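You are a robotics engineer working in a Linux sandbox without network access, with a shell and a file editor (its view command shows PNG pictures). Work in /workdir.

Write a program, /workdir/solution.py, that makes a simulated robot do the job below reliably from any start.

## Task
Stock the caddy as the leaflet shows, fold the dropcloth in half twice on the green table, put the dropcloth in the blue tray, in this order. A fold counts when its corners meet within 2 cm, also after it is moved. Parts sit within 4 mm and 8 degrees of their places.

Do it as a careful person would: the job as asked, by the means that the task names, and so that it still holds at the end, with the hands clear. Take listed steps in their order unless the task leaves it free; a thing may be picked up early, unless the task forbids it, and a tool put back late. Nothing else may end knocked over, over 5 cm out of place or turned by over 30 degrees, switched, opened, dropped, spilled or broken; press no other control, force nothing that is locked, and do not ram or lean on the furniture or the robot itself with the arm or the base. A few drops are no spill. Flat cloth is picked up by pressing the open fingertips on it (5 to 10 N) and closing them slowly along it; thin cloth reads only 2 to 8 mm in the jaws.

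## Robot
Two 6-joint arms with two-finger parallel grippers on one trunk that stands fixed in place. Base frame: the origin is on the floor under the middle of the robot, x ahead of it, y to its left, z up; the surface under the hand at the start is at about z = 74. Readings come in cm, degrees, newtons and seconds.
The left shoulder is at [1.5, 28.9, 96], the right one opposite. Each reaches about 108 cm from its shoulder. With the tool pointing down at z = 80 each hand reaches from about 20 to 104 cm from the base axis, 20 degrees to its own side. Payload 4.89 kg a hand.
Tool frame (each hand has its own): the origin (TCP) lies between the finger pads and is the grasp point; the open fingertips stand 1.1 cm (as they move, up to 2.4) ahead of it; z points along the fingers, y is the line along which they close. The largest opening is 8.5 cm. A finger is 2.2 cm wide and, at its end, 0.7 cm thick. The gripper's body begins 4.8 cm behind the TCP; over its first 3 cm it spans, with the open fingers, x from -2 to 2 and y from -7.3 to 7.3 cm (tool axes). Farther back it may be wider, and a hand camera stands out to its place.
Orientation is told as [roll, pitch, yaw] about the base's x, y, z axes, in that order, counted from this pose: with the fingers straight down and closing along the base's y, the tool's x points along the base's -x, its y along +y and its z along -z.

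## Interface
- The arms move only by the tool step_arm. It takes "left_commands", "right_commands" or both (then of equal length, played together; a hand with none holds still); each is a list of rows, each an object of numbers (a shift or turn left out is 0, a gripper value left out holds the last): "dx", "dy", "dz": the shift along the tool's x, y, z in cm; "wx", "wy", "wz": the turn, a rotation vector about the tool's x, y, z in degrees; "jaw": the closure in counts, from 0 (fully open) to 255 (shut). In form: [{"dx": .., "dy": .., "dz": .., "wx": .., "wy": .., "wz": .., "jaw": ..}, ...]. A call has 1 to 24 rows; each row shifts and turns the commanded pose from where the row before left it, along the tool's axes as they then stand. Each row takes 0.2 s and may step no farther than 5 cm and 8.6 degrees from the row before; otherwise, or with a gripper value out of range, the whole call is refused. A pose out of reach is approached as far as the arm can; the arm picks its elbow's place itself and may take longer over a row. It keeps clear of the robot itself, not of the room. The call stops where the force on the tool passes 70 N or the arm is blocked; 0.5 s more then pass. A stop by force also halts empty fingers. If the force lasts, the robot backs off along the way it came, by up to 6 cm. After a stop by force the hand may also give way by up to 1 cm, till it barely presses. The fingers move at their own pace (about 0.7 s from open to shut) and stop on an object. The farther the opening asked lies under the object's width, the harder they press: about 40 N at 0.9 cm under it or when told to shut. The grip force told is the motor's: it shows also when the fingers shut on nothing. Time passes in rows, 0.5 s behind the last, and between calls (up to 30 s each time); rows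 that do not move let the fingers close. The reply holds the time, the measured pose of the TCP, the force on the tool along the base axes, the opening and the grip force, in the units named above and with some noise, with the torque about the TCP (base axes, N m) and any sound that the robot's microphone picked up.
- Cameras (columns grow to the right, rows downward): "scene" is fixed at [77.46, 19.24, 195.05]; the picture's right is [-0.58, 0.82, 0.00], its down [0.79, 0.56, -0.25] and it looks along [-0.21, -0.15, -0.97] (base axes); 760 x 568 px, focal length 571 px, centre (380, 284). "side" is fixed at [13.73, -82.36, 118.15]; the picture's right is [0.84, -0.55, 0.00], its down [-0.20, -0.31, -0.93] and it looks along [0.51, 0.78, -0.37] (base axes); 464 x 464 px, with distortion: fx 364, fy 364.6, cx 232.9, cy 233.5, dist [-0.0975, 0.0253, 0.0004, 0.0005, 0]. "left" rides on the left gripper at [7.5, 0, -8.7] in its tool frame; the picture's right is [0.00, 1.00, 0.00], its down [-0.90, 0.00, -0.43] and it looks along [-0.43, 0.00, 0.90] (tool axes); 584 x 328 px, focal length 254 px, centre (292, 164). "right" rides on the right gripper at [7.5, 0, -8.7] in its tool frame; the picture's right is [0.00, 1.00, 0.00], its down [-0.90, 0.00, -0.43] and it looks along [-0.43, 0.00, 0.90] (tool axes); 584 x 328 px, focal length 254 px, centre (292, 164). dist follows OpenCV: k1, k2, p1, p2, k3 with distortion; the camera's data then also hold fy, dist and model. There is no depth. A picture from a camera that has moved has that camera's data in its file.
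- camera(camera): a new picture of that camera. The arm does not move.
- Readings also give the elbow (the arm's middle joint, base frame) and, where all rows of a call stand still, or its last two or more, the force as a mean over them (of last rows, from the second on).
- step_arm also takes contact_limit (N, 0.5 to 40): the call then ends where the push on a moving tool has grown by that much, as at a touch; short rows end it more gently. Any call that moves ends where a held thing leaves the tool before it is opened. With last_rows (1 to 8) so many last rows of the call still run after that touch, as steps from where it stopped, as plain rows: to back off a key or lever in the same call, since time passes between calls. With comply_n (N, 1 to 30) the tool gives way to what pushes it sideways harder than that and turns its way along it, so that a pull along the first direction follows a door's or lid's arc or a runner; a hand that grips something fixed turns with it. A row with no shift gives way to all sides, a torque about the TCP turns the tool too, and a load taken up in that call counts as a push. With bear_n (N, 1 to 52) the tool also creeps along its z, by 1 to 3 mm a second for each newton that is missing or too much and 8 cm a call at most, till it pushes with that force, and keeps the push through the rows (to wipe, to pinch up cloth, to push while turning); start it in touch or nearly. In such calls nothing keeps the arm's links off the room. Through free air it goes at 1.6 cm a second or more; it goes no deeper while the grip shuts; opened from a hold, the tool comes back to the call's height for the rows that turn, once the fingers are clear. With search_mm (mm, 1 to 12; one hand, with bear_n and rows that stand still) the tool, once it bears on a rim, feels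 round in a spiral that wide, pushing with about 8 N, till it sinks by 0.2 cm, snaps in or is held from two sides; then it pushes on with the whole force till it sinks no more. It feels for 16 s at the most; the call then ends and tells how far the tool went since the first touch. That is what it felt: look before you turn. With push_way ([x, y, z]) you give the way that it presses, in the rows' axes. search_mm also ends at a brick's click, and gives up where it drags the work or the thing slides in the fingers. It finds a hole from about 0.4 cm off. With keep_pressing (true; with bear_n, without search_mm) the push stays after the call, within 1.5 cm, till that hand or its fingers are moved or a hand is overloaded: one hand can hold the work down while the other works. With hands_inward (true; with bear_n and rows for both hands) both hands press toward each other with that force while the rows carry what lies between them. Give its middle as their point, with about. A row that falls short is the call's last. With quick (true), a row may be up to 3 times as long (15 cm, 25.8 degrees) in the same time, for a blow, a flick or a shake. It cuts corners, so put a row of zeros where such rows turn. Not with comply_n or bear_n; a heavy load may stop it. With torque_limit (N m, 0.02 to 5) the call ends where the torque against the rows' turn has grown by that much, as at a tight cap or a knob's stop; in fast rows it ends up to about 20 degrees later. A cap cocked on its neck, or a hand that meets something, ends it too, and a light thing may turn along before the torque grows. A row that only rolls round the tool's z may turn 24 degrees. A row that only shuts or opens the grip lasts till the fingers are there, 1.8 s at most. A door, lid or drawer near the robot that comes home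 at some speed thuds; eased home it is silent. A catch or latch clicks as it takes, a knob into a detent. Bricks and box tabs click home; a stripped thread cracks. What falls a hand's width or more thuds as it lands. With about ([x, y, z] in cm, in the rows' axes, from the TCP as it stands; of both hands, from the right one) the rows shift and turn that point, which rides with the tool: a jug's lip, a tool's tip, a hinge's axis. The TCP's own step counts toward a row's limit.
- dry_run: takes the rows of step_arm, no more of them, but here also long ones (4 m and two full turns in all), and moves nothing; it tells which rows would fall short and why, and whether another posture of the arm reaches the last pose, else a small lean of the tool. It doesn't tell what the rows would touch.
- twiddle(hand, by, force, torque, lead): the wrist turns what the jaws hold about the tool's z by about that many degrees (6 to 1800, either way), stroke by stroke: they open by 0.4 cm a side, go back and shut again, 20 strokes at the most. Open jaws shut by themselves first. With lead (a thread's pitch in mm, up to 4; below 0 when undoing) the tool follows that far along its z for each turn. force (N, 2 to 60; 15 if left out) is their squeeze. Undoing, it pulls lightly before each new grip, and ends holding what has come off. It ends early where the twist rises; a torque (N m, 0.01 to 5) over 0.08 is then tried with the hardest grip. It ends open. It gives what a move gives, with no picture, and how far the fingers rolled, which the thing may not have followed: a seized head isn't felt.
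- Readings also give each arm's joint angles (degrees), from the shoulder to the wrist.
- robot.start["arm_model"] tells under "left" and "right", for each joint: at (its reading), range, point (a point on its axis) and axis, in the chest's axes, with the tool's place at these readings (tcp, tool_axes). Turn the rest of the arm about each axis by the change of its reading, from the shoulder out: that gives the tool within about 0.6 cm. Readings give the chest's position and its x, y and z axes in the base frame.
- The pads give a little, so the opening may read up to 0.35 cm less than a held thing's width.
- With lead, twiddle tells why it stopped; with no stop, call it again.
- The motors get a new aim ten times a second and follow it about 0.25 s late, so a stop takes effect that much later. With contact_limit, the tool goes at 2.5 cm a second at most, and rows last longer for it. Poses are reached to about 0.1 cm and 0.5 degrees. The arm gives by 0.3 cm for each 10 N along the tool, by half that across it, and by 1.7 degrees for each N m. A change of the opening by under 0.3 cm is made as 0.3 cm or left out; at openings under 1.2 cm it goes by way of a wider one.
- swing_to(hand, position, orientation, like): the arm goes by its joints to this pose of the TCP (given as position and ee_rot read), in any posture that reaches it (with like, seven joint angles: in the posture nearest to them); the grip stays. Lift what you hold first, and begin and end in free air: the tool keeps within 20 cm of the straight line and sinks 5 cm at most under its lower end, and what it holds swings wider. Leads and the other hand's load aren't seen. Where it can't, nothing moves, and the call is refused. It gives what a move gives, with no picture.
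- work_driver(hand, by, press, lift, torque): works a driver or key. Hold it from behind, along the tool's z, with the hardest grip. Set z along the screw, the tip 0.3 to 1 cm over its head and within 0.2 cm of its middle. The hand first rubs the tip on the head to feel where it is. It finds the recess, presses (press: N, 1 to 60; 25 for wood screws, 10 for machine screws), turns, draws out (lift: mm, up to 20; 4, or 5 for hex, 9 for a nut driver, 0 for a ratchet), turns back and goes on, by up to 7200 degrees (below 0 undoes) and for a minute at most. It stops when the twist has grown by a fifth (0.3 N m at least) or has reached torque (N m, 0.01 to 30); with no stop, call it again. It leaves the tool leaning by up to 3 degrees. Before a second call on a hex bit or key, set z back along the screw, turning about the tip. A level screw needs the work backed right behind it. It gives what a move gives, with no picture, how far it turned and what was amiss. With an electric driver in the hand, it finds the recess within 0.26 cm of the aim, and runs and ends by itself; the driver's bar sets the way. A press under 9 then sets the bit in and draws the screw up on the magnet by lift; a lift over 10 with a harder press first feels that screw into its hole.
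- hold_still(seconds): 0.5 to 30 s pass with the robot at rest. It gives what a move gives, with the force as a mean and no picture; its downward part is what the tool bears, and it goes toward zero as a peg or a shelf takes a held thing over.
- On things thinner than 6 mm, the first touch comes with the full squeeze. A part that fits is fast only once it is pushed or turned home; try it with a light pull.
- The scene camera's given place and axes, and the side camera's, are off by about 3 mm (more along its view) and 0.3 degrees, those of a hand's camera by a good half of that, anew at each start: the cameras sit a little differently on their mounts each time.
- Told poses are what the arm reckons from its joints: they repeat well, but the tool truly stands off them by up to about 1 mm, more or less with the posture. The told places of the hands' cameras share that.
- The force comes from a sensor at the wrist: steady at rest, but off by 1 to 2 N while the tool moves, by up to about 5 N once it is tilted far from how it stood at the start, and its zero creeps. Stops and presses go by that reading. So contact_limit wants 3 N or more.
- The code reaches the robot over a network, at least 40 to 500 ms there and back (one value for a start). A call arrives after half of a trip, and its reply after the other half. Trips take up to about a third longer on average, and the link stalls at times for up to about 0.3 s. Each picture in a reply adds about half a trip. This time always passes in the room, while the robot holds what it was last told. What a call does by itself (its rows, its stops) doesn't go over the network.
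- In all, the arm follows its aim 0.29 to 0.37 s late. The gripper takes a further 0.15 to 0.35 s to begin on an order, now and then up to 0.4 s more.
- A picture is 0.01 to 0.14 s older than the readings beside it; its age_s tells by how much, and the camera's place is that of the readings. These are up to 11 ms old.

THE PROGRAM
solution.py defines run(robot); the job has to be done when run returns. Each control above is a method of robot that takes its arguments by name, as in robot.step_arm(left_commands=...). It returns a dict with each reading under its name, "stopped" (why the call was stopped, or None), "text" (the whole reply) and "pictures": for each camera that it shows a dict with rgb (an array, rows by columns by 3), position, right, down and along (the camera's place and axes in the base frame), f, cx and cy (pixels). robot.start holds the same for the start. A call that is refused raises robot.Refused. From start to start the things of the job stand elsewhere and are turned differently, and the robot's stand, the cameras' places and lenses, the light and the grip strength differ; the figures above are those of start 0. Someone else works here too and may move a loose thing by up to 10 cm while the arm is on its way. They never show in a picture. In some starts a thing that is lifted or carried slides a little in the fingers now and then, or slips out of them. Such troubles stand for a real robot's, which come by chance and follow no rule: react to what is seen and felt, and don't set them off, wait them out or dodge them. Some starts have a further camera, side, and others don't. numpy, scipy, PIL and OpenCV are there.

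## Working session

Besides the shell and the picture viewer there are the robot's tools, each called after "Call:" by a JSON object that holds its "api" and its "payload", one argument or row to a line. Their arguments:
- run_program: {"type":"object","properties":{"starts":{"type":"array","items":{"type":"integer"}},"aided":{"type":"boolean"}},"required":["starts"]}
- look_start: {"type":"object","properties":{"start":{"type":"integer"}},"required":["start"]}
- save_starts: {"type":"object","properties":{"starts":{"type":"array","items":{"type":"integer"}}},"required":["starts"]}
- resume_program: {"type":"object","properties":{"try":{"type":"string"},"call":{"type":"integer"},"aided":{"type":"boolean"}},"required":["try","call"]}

Start 0 reads:
time_s: 0.0
left_position: [54.94, 11.1, 99.55]
left_ee_rot: [0.0, -0.1, 0.0]
left_ft_force: [0.0, 0.0, 0.0]
left_moment: [0.0, 0.0, 0.0]
left_grip_width: 8.52
left_grip_force: 0.1
left_joint angles: [18.9, 13.0, 0.0, 97.4, 110.5, 90.0, 18.9]
left_elbow: [14.78, 38.21, 137.4]
right_position: [56.89, -25.88, 105.44]
right_ee_rot: [0.0, 0.0, 0.0]
right_ft_force: [0.0, 0.0, 0.0]
right_moment: [0.0, 0.0, 0.0]
right_grip_width: 8.52
right_grip_force: 0.1
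right_joint angles: [3.1, 4.7, 0.0, 98.1, 102.8, 90.0, 3.0]
right_elbow: [9.39, -41.11, 138.4]
chest position: [-0.0, 0.01, 96.01]
chest axes: [[1.0, 0.0, 0.0], [0.0, 1.0, 0.0], [0.0, 0.0, 1.0]]
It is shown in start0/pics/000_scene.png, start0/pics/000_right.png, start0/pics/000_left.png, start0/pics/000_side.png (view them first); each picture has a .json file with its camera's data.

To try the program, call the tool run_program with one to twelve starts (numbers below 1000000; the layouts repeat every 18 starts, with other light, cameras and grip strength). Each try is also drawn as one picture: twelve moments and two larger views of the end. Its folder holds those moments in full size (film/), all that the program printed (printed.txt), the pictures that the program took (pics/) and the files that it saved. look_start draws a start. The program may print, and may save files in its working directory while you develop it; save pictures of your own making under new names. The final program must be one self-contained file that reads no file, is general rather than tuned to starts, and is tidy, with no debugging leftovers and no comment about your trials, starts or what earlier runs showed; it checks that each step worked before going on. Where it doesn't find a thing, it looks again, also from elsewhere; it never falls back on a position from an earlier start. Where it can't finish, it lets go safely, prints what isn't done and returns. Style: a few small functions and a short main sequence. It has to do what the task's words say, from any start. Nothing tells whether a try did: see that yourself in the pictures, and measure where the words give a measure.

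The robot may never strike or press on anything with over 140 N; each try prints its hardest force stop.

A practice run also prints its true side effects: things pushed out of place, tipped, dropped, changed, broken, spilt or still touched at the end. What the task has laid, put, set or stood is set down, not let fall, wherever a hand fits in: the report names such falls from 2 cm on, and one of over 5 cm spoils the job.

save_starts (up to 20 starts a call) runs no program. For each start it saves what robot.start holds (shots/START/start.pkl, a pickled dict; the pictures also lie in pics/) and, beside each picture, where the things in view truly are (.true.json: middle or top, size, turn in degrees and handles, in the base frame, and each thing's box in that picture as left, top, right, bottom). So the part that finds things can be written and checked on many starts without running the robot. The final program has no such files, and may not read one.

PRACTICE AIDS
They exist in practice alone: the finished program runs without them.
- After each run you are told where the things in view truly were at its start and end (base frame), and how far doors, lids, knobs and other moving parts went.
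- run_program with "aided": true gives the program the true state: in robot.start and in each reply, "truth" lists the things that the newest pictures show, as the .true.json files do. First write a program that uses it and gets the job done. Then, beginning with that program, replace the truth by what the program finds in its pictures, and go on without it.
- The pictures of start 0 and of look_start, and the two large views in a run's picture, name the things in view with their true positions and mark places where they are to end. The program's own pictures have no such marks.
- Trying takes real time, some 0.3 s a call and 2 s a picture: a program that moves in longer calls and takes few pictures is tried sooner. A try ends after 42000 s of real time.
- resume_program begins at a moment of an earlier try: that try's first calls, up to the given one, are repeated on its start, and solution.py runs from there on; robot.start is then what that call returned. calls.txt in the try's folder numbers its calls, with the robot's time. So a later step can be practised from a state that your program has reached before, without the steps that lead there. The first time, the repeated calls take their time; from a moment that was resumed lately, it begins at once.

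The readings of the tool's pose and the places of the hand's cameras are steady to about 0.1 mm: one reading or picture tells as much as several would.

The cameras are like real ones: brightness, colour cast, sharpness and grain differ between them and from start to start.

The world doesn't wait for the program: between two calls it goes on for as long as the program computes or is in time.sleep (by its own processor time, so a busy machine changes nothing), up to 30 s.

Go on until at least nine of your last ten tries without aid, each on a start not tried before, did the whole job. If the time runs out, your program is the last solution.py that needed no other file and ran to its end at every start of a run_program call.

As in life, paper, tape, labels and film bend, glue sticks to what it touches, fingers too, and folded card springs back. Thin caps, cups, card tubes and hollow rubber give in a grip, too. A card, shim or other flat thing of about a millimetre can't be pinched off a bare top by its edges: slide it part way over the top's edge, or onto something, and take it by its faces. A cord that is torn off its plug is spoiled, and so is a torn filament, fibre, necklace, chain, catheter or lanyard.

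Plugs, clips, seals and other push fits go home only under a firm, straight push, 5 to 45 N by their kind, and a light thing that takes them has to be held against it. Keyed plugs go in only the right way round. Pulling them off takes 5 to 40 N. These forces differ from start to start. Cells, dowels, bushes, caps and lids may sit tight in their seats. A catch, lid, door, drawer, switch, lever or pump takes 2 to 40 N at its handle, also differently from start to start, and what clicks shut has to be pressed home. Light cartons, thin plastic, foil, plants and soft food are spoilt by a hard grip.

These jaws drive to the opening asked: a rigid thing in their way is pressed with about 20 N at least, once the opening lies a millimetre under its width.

```bash
cd /workdir; ls -laR . | head -60; nproc; free -g; python3 -c "import cv2, numpy, scipy; print(cv2.__version__, numpy.__version__, scipy.__version__)"; python3 --version
```

```text
.:
total 16
drwxr-xr-x  4 agent agent 4096 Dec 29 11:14 .
drwxr-xr-x 22 root  root  4096 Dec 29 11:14 ..
drwxr-xr-x  2 agent agent 4096 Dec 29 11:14 pics
drwxr-xr-x  3 agent agent 4096 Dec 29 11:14 start0

./pics:
total 8
drwxr-xr-x 2 agent agent 4096 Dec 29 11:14 .
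drwxr-xr-x 4 agent agent 4096 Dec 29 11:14 ..

./start0:
total 12
drwxr-xr-x 3 agent agent 4096 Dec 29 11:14 .
drwxr-xr-x 4 agent agent 4096 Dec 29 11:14 ..
drwxr-xr-x 2 agent agent 4096 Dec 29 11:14 pics

./start0/pics:
total 1508
drwxr-xr-x 2 agent agent   4096 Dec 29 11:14 .
drwxr-xr-x 3 agent agent   4096 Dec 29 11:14 ..
-rw-r--r-- 1 agent agent    193 Jan  1  1970 000_left.json
-rw-r--r-- 1 agent agent 267300 Jan  1  1970 000_left.png
-rw-r--r-- 1 agent agent    195 Jan  1  1970 000_right.json
-rw-r--r-- 1 agent agent 256133 Jan  1  1970 000_right.png
-rw-r--r-- 1 agent agent    194 Jan  1  1970 000_scene.json
-rw-r--r-- 1 agent agent 626448 Jan  1  1970 000_scene.png
-rw-r--r-- 1 agent agent    274 Jan  1  1970 000_side.json
-rw-r--r-- 1 agent agent 362070 Jan  1  1970 000_side.png
2
               total        used        free      shared  buff/cache   available
Mem:               3           0           3           0           0           3
Swap:              0           0           0
4.12.0 2.3.5 1.16.1
Python 3.13.15
```

View /workdir/start0/pics/000_scene.png

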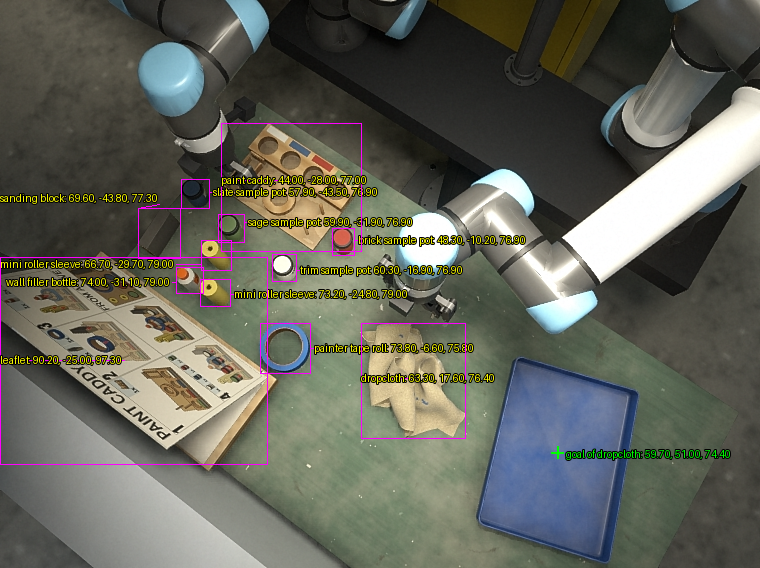

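View /workdir/start0/pics/000_right.png

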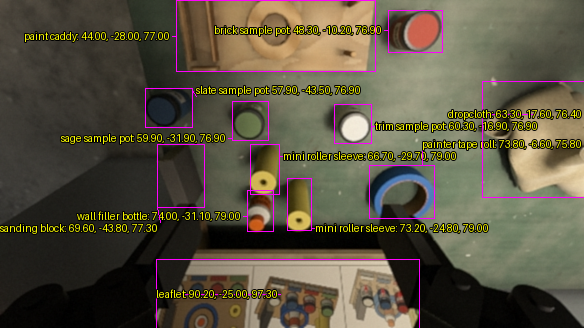

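View /workdir/start0/pics/000_left.png

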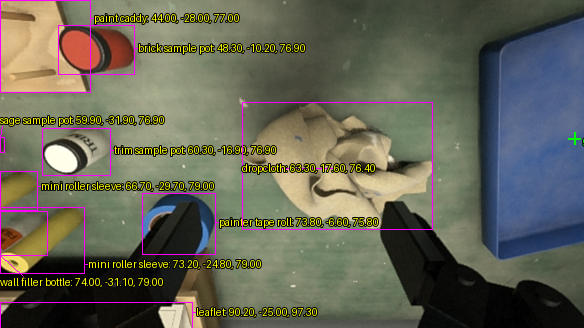

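View /workdir/start0/pics/000_side.png

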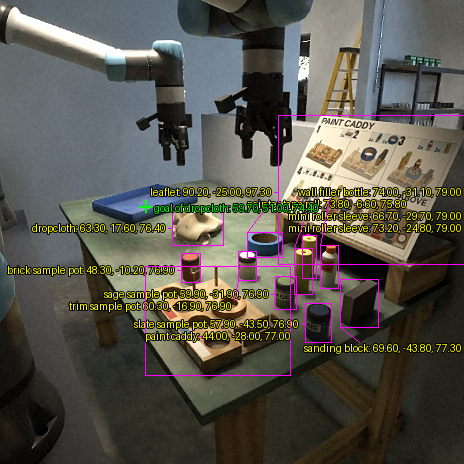

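Call:
{"api": "save_starts", "payload": {
  "starts": [0,1,2,3,4,5,6,7,8,9,10,11,12,13,14,15,16,17]
}}

```text
shots/0: start.pkl, pics/000_scene.true.json, pics/000_right.true.json, pics/000_left.true.json, pics/000_side.true.json
shots/1: start.pkl, pics/000_scene.true.json, pics/000_right.true.json, pics/000_left.true.json, pics/000_side.true.json
shots/2: start.pkl, pics/000_scene.true.json, pics/000_right.true.json, pics/000_left.true.json, pics/000_side.true.json
shots/3: start.pkl, pics/000_scene.true.json, pics/000_right.true.json, pics/000_left.true.json, pics/000_side.true.json
shots/4: start.pkl, pics/000_scene.true.json, pics/000_right.true.json, pics/000_left.true.json, pics/000_side.true.json
shots/5: start.pkl, pics/000_scene.true.json, pics/000_right.true.json, pics/000_left.true.json, pics/000_side.true.json
shots/6: start.pkl, pics/000_scene.true.json, pics/000_right.true.json, pics/000_left.true.json, pics/000_side.true.json
shots/7: start.pkl, pics/000_scene.true.json, pics/000_right.true.json, pics/000_left.true.json, pics/000_side.true.json
shots/8: start.pkl, pics/000_scene.true.json, pics/000_right.true.json, pics/000_left.true.json, pics/000_side.true.json
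shots/9: start.pkl, pics/000_scene.true.json, pics/000_right.true.json, pics/000_left.true.json, pics/000_side.true.json
shots/10: start.pkl, pics/000_scene.true.json, pics/000_right.true.json, pics/000_left.true.json, pics/000_side.true.json
shots/11: start.pkl, pics/000_scene.true.json, pics/000_right.true.json, pics/000_left.true.json, pics/000_side.true.json
shots/12: start.pkl, pics/000_scene.true.json, pics/000_right.true.json, pics/000_left.true.json, pics/000_side.true.json
shots/13: start.pkl, pics/000_scene.true.json, pics/000_right.true.json, pics/000_left.true.json, pics/000_side.true.json
shots/14: start.pkl, pics/000_scene.true.json, pics/000_right.true.json, pics/000_left.true.json, pics/000_side.true.json
shots/15: start.pkl, pics/000_scene.true.json, pics/000_right.true.json, pics/000_left.true.json, pics/000_side.true.json
shots/16: start.pkl, pics/000_scene.true.json, pics/000_right.true.json, pics/000_left.true.json, pics/000_side.true.json
shots/17: start.pkl, pics/000_scene.true.json, pics/000_right.true.json, pics/000_left.true.json, pics/000_side.true.json
```

```bash
cd /workdir; cat start0/pics/*.json; ls -R shots | head -40
```

```text
{"position": [47.48, 11.14, 108.33], "right": [-0.0004, 1.0, 0.0003], "down": [0.9016, 0.0002, 0.4326], "along": [0.4326, 0.0003, -0.9016], "f": 254.0, "cx": 292.0, "cy": 164.0, "age_s": 0.045}{"position": [49.36, -25.9, 114.19], "right": [-0.0009, 1.0, -0.0007], "down": [0.9022, 0.0011, 0.4312], "along": [0.4312, -0.0003, -0.9022], "f": 254.0, "cx": 292.0, "cy": 164.0, "age_s": 0.035}{"position": [77.46, 19.24, 195.05], "right": [-0.5764, 0.8172, 0.0], "down": [0.7905, 0.5576, -0.2533], "along": [-0.207, -0.146, -0.9674], "f": 570.8, "cx": 380.0, "cy": 284.0, "age_s": 0.037}{"position": [13.73, -82.36, 118.15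], "right": [0.8365, -0.5479, 0.0], "down": [-0.2046, -0.3124, -0.9277], "along": [0.5083, 0.776, -0.3734], "f": 364.0, "cx": 232.9, "cy": 233.5, "fy": 364.6, "dist": [-0.0975, 0.0253, 0.0004, 0.0005, 0], "model": "radial", "age_s": 0.023}shots:
0
1
10
11
12
13
14
15
16
17
2
3
4
5
6
7
8
9

shots/0:
pics
start.pkl

shots/0/pics:
000_left.json
000_left.png
000_left.true.json
000_right.json
000_right.png
000_right.true.json
000_scene.json
000_scene.png
000_scene.true.json
000_side.json
000_side.png
000_side.true.json

shots/1:
pics
```

```bash
cd /workdir; cat shots/0/pics/000_scene.true.json; echo; python3 -c "
import pickle
s=pickle.load(open('shots/0/start.pkl','rb'))
for k,v in s.items():
    if k=='pictures':
        for c,p in v.items(): print(c,{a:(b.shape if a=='rgb' else b) for a,b in p.items()})
    else: print(k,':',v)
"
```

```text
{"time_s": 0.0, "things": [{"name": "sage sample pot", "centre": [59.9, -31.9, 76.9], "size": [4.5, 4.5, 5.8], "yaw": -70.0, "tilt": 0, "foot_top_z": [74.0, 79.8], "box": [218, 214, 244, 242]}, {"name": "brick sample pot", "centre": [48.3, -10.2, 76.9], "size": [4.5, 4.5, 5.8], "yaw": 37.0, "tilt": 0, "foot_top_z": [74.0, 79.8], "box": [332, 228, 354, 255]}, {"name": "slate sample pot", "centre": [57.9, -43.5, 76.9], "size": [4.5, 4.5, 5.8], "yaw": -97.0, "tilt": 0, "foot_top_z": [74.0, 79.8], "box": [181, 179, 209, 208]}, {"name": "trim sample pot", "centre": [60.3, -16.9, 76.9], "size": [4.5, 4.5, 5.8], "yaw": -137.0, "tilt": 0, "foot_top_z": [74.0, 79.8], "box": [272, 254, 296, 281]}, {"name": "mini roller sleeve", "centre": [73.2, -24.8, 79.0], "size": [3.5, 3.5, 10.0], "yaw": -162.0, "tilt": 0, "foot_top_z": [74.0, 84.0], "box": [200, 279, 230, 306]}, {"name": "mini roller sleeve", "centre": [66.7, -29.7, 79.0], "size": [3.5, 3.5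, 10.0], "yaw": 116.0, "tilt": 0, "foot_top_z": [74.0, 84.0], "box": [201, 240, 231, 270]}, {"name": "painter tape roll", "centre": [73.8, -6.6, 75.8], "size": [10.0, 10.0, 3.6], "yaw": 66.0, "tilt": 0, "foot_top_z": [74.0, 77.6], "box": [260, 323, 310, 373]}, {"name": "wall filler bottle", "centre": [74.0, -31.1, 79.0], "size": [3.6, 3.6, 10.0], "yaw": -97.0, "tilt": 0, "foot_top_z": [74.0, 84.0], "box": [176, 267, 203, 293]}, {"name": "sanding block", "centre": [69.6, -43.8, 77.3], "size": [2.5, 9.2, 6.6], "yaw": -82.0, "tilt": 0, "foot_top_z": [74.0, 80.6], "box": [138, 208, 180, 258]}, {"name": "dropcloth", "centre": [63.3, 17.6, 76.4], "corners": [[54.9, 12.2, 77.3], [62.1, 4.3, 76.0], [74.4, 24.1, 74.6], [63.3, 31.5, 74.1]], "top_z": 82.6, "own_corners": [[59.6, 22.4, 74.1], [62.1, 4.3, 76.0], [65.2, 19.8, 81.4], [68.7, 32.1, 74.1]], "lies_open": 0.18, "box": [361, 323, 465, 438]}, {"name": "green table", "top": [65.5, 15.0, 74.0], "size": [124.0, 68.0], "yaw": -90.0}, {"name": "blue tray", "top": [59.7, 51.0, 74.4], "size": [24.3, 32.3], "yaw": -72.0}, {"name": "paint caddy", "centre": [44.0, -28.0, 77.0], "size": [26.0, 18.4, 6.0], "yaw": -90.0, "tilt": 0, "foot_top_z": [74.0, 80.0], "box": [221, 123, 361, 251]}, {"name": "leaflet", "centre": [90.2, -25.0, 97.3], "size": [42.0, 19.3, 26.5], "yaw": -90.0, "tilt": 0, "foot_top_z": [84.0, 110.5], "box": [0, 257, 267, 464]}]}
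stopped : None
text : time_s: 0.0
left_position: [54.94, 11.1, 99.55]
left_ee_rot: [0.0, -0.1, 0.0]
left_ft_force: [0.0, 0.0, 0.0]
left_moment: [0.0, 0.0, 0.0]
left_grip_width: 8.52
left_grip_force: 0.1
left_joint angles: [18.9, 13.0, 0.0, 97.4, 110.5, 90.0, 18.9]
left_elbow: [14.78, 38.21, 137.4]
right_position: [56.89, -25.88, 105.44]
right_ee_rot: [0.0, 0.0, 0.0]
right_ft_force: [0.0, 0.0, 0.0]
right_moment: [0.0, 0.0, 0.0]
right_grip_width: 8.52
right_grip_force: 0.1
right_joint angles: [3.1, 4.7, 0.0, 98.1, 102.8, 90.0, 3.0]
right_elbow: [9.39, -41.11, 138.4]
chest position: [-0.0, 0.01, 96.01]
chest axes: [[1.0, 0.0, 0.0], [0.0, 1.0, 0.0], [0.0, 0.0, 1.0]]
time_s : 0.0
left_position : [54.94, 11.1, 99.55]
left_ee_rot : [0.0, -0.1, 0.0]
left_ft_force : [0.0, 0.0, 0.0]
left_moment : [0.0, 0.0, 0.0]
left_grip_width : 8.52
left_grip_force : 0.1
left_joint angles : [18.9, 13.0, 0.0, 97.4, 110.5, 90.0, 18.9]
left_elbow : [14.78, 38.21, 137.4]
right_position : [56.89, -25.88, 105.44]
right_ee_rot : [0.0, 0.0, 0.0]
right_ft_force : [0.0, 0.0, 0.0]
right_moment : [0.0, 0.0, 0.0]
right_grip_width : 8.52
right_grip_force : 0.1
right_joint angles : [3.1, 4.7, 0.0, 98.1, 102.8, 90.0, 3.0]
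right_elbow : [9.39, -41.11, 138.4]
chest position : [-0.0, 0.01, 96.01]
chest axes : [[1.0, 0.0, 0.0], [0.0, 1.0, 0.0], [0.0, 0.0, 1.0]]
scene {'position': array([ 77.46,  19.24, 195.05]), 'right': array([-0.5764,  0.8172,  0.    ]), 'down': array([ 0.7905,  0.5576, -0.2533]), 'along': array([-0.207 , -0.146 , -0.9674]), 'f': 570.8, 'cx': 380.0, 'cy': 284.0, 'age_s': 0.037, 'rgb': (568, 760, 3)}
right {'position': array([ 49.36, -25.9 , 114.19]), 'right': array([-9.e-04,  1.e+00, -7.e-04]), 'down': array([0.9022, 0.0011, 0.4312]), 'along': array([ 4.312e-01, -3.000e-04, -9.022e-01]), 'f': 254.0, 'cx': 292.0, 'cy': 164.0, 'age_s': 0.035, 'rgb': (328, 584, 3)}
left {'position': array([ 47.48,  11.14, 108.33]), 'right': array([-4.e-04,  1.e+00,  3.e-04]), 'down': array([9.016e-01, 2.000e-04, 4.326e-01]), 'along': array([ 4.326e-01,  3.000e-04, -9.016e-01]), 'f': 254.0, 'cx': 292.0, 'cy': 164.0, 'age_s': 0.045, 'rgb': (328, 584, 3)}
side {'position': array([ 13.73, -82.36, 118.15]), 'right': array([ 0.8365, -0.5479,  0.    ]), 'down': array([-0.2046, -0.3124, -0.9277]), 'along': array([ 0.5083,  0.776 , -0.3734]), 'f': 364.0, 'cx': 232.9, 'cy': 233.5, 'fy': 364.6, 'dist': array([-0.0975,  0.0253,  0.0004,  0.0005,  0.    ]), 'model': 'radial', 'age_s': 0.023, 'rgb': (464, 464, 3)}
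arm_model : {'left': {'at': [18.91, 12.97, 0.0, 97.44, 110.46, 90.03, 18.88], 'range': [[-170.0, 170.0], [-95.0, 112.0], [0.0, 0.0], [2.0, 164.0], [-66.0, 273.0], [-170.0, 170.0], [-175.0, 175.0]], 'point': [[6.0, 42.0, 0.0], [1.53, 28.94, 0.0], [1.53, 28.94, 0.0], [14.8, 38.25, 41.42], [49.55, 26.34, 27.75], [45.44, 14.33, 27.75], [54.91, 11.09, 17.76]], 'axis': [[0.0, 0.0, -1.0], [0.3241, 0.946, 0.0], [0.0, 0.0, 0.0], [0.3241, 0.946, 0.0], [-0.3241, -0.946, 0.0], [0.946, -0.3241, 0.001], [-0.0011, -0.0002, 1.0]], 'slides': [False, False, False, False, False, False, False], 'tcp': [54.92, 11.09, 3.55], 'tool_axes': [[-1.0, 0.0005, -0.0011], [0.0005, 1.0, 0.0002], [0.0011, 0.0002, -1.0]]}, 'right': {'at': [3.06, 4.69, 0.0, 98.13, 102.8, 90.04, 3.05], 'range': [[-170.0, 170.0], [-95.0, 112.0], [0.0, 0.0], [2.0, 164.0], [-66.0, 273.0], [-170.0, 170.0], [-175.0, 175.0]], 'point': [[6.0, -42.0, 0.0], [5.26, -28.22, 0.0], [5.26, -28.22, 0.0], [9.43, -41.12, 42.36], [47.6, -39.08, 33.66], [46.92, -26.4, 33.66], [56.91, -25.87, 23.66]], 'axis': [[0.0, 0.0, 1.0], [-0.0533, 0.9986, 0.0], [0.0, 0.0, 0.0], [-0.0533, 0.9986, 0.0], [0.0533, -0.9986, 0.0], [-0.9986, -0.0533, 0.0004], [-0.0004, -0.0006, -1.0]], 'slides': [False, False, False, False, False, False, False], 'tcp': [56.9, -25.88, 9.45], 'tool_axes': [[-1.0, -0.0001, 0.0004], [-0.0001, 1.0, -0.0006], [-0.0004, -0.0006, -1.0]]}}
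```

```bash
cd /workdir; mkdir -p v; cat > mont.py <<'E'
import sys, cv2, numpy as np
def mont(files, cols, out, scale=1.0, labels=None):
    ims=[cv2.imread(f) if isinstance(f,str) else f for f in files]
    ims=[cv2.resize(i,None,fx=scale,fy=scale,interpolation=cv2.INTER_CUBIC if scale>1 else cv2.INTER_AREA) for i in ims]
    h=max(i.shape[0] for i in ims); w=max(i.shape[1] for i in ims)
    rows=(len(ims)+cols-1)//cols
    M=np.zeros((rows*h,cols*w,3),np.uint8)
    for k,i in enumerate(ims):
        r,c=divmod(k,cols); M[r*h:r*h+i.shape[0],c*w:c*w+i.shape[1]]=i
        if labels is not None: cv2.putText(M,str(labels[k]),(c*w+4,r*h+18),0,0.6,(0,255,255),2)
    cv2.imwrite(out,M)
E
python3 -c "
from mont import *
for j in range(3):
    r=range(6*j,6*j+6)
    mont([f'shots/{i}/pics/000_scene.png' for i in r],3,f'v/sc{j}.png',0.85,list(r))
"
```

```text
(no output)
```

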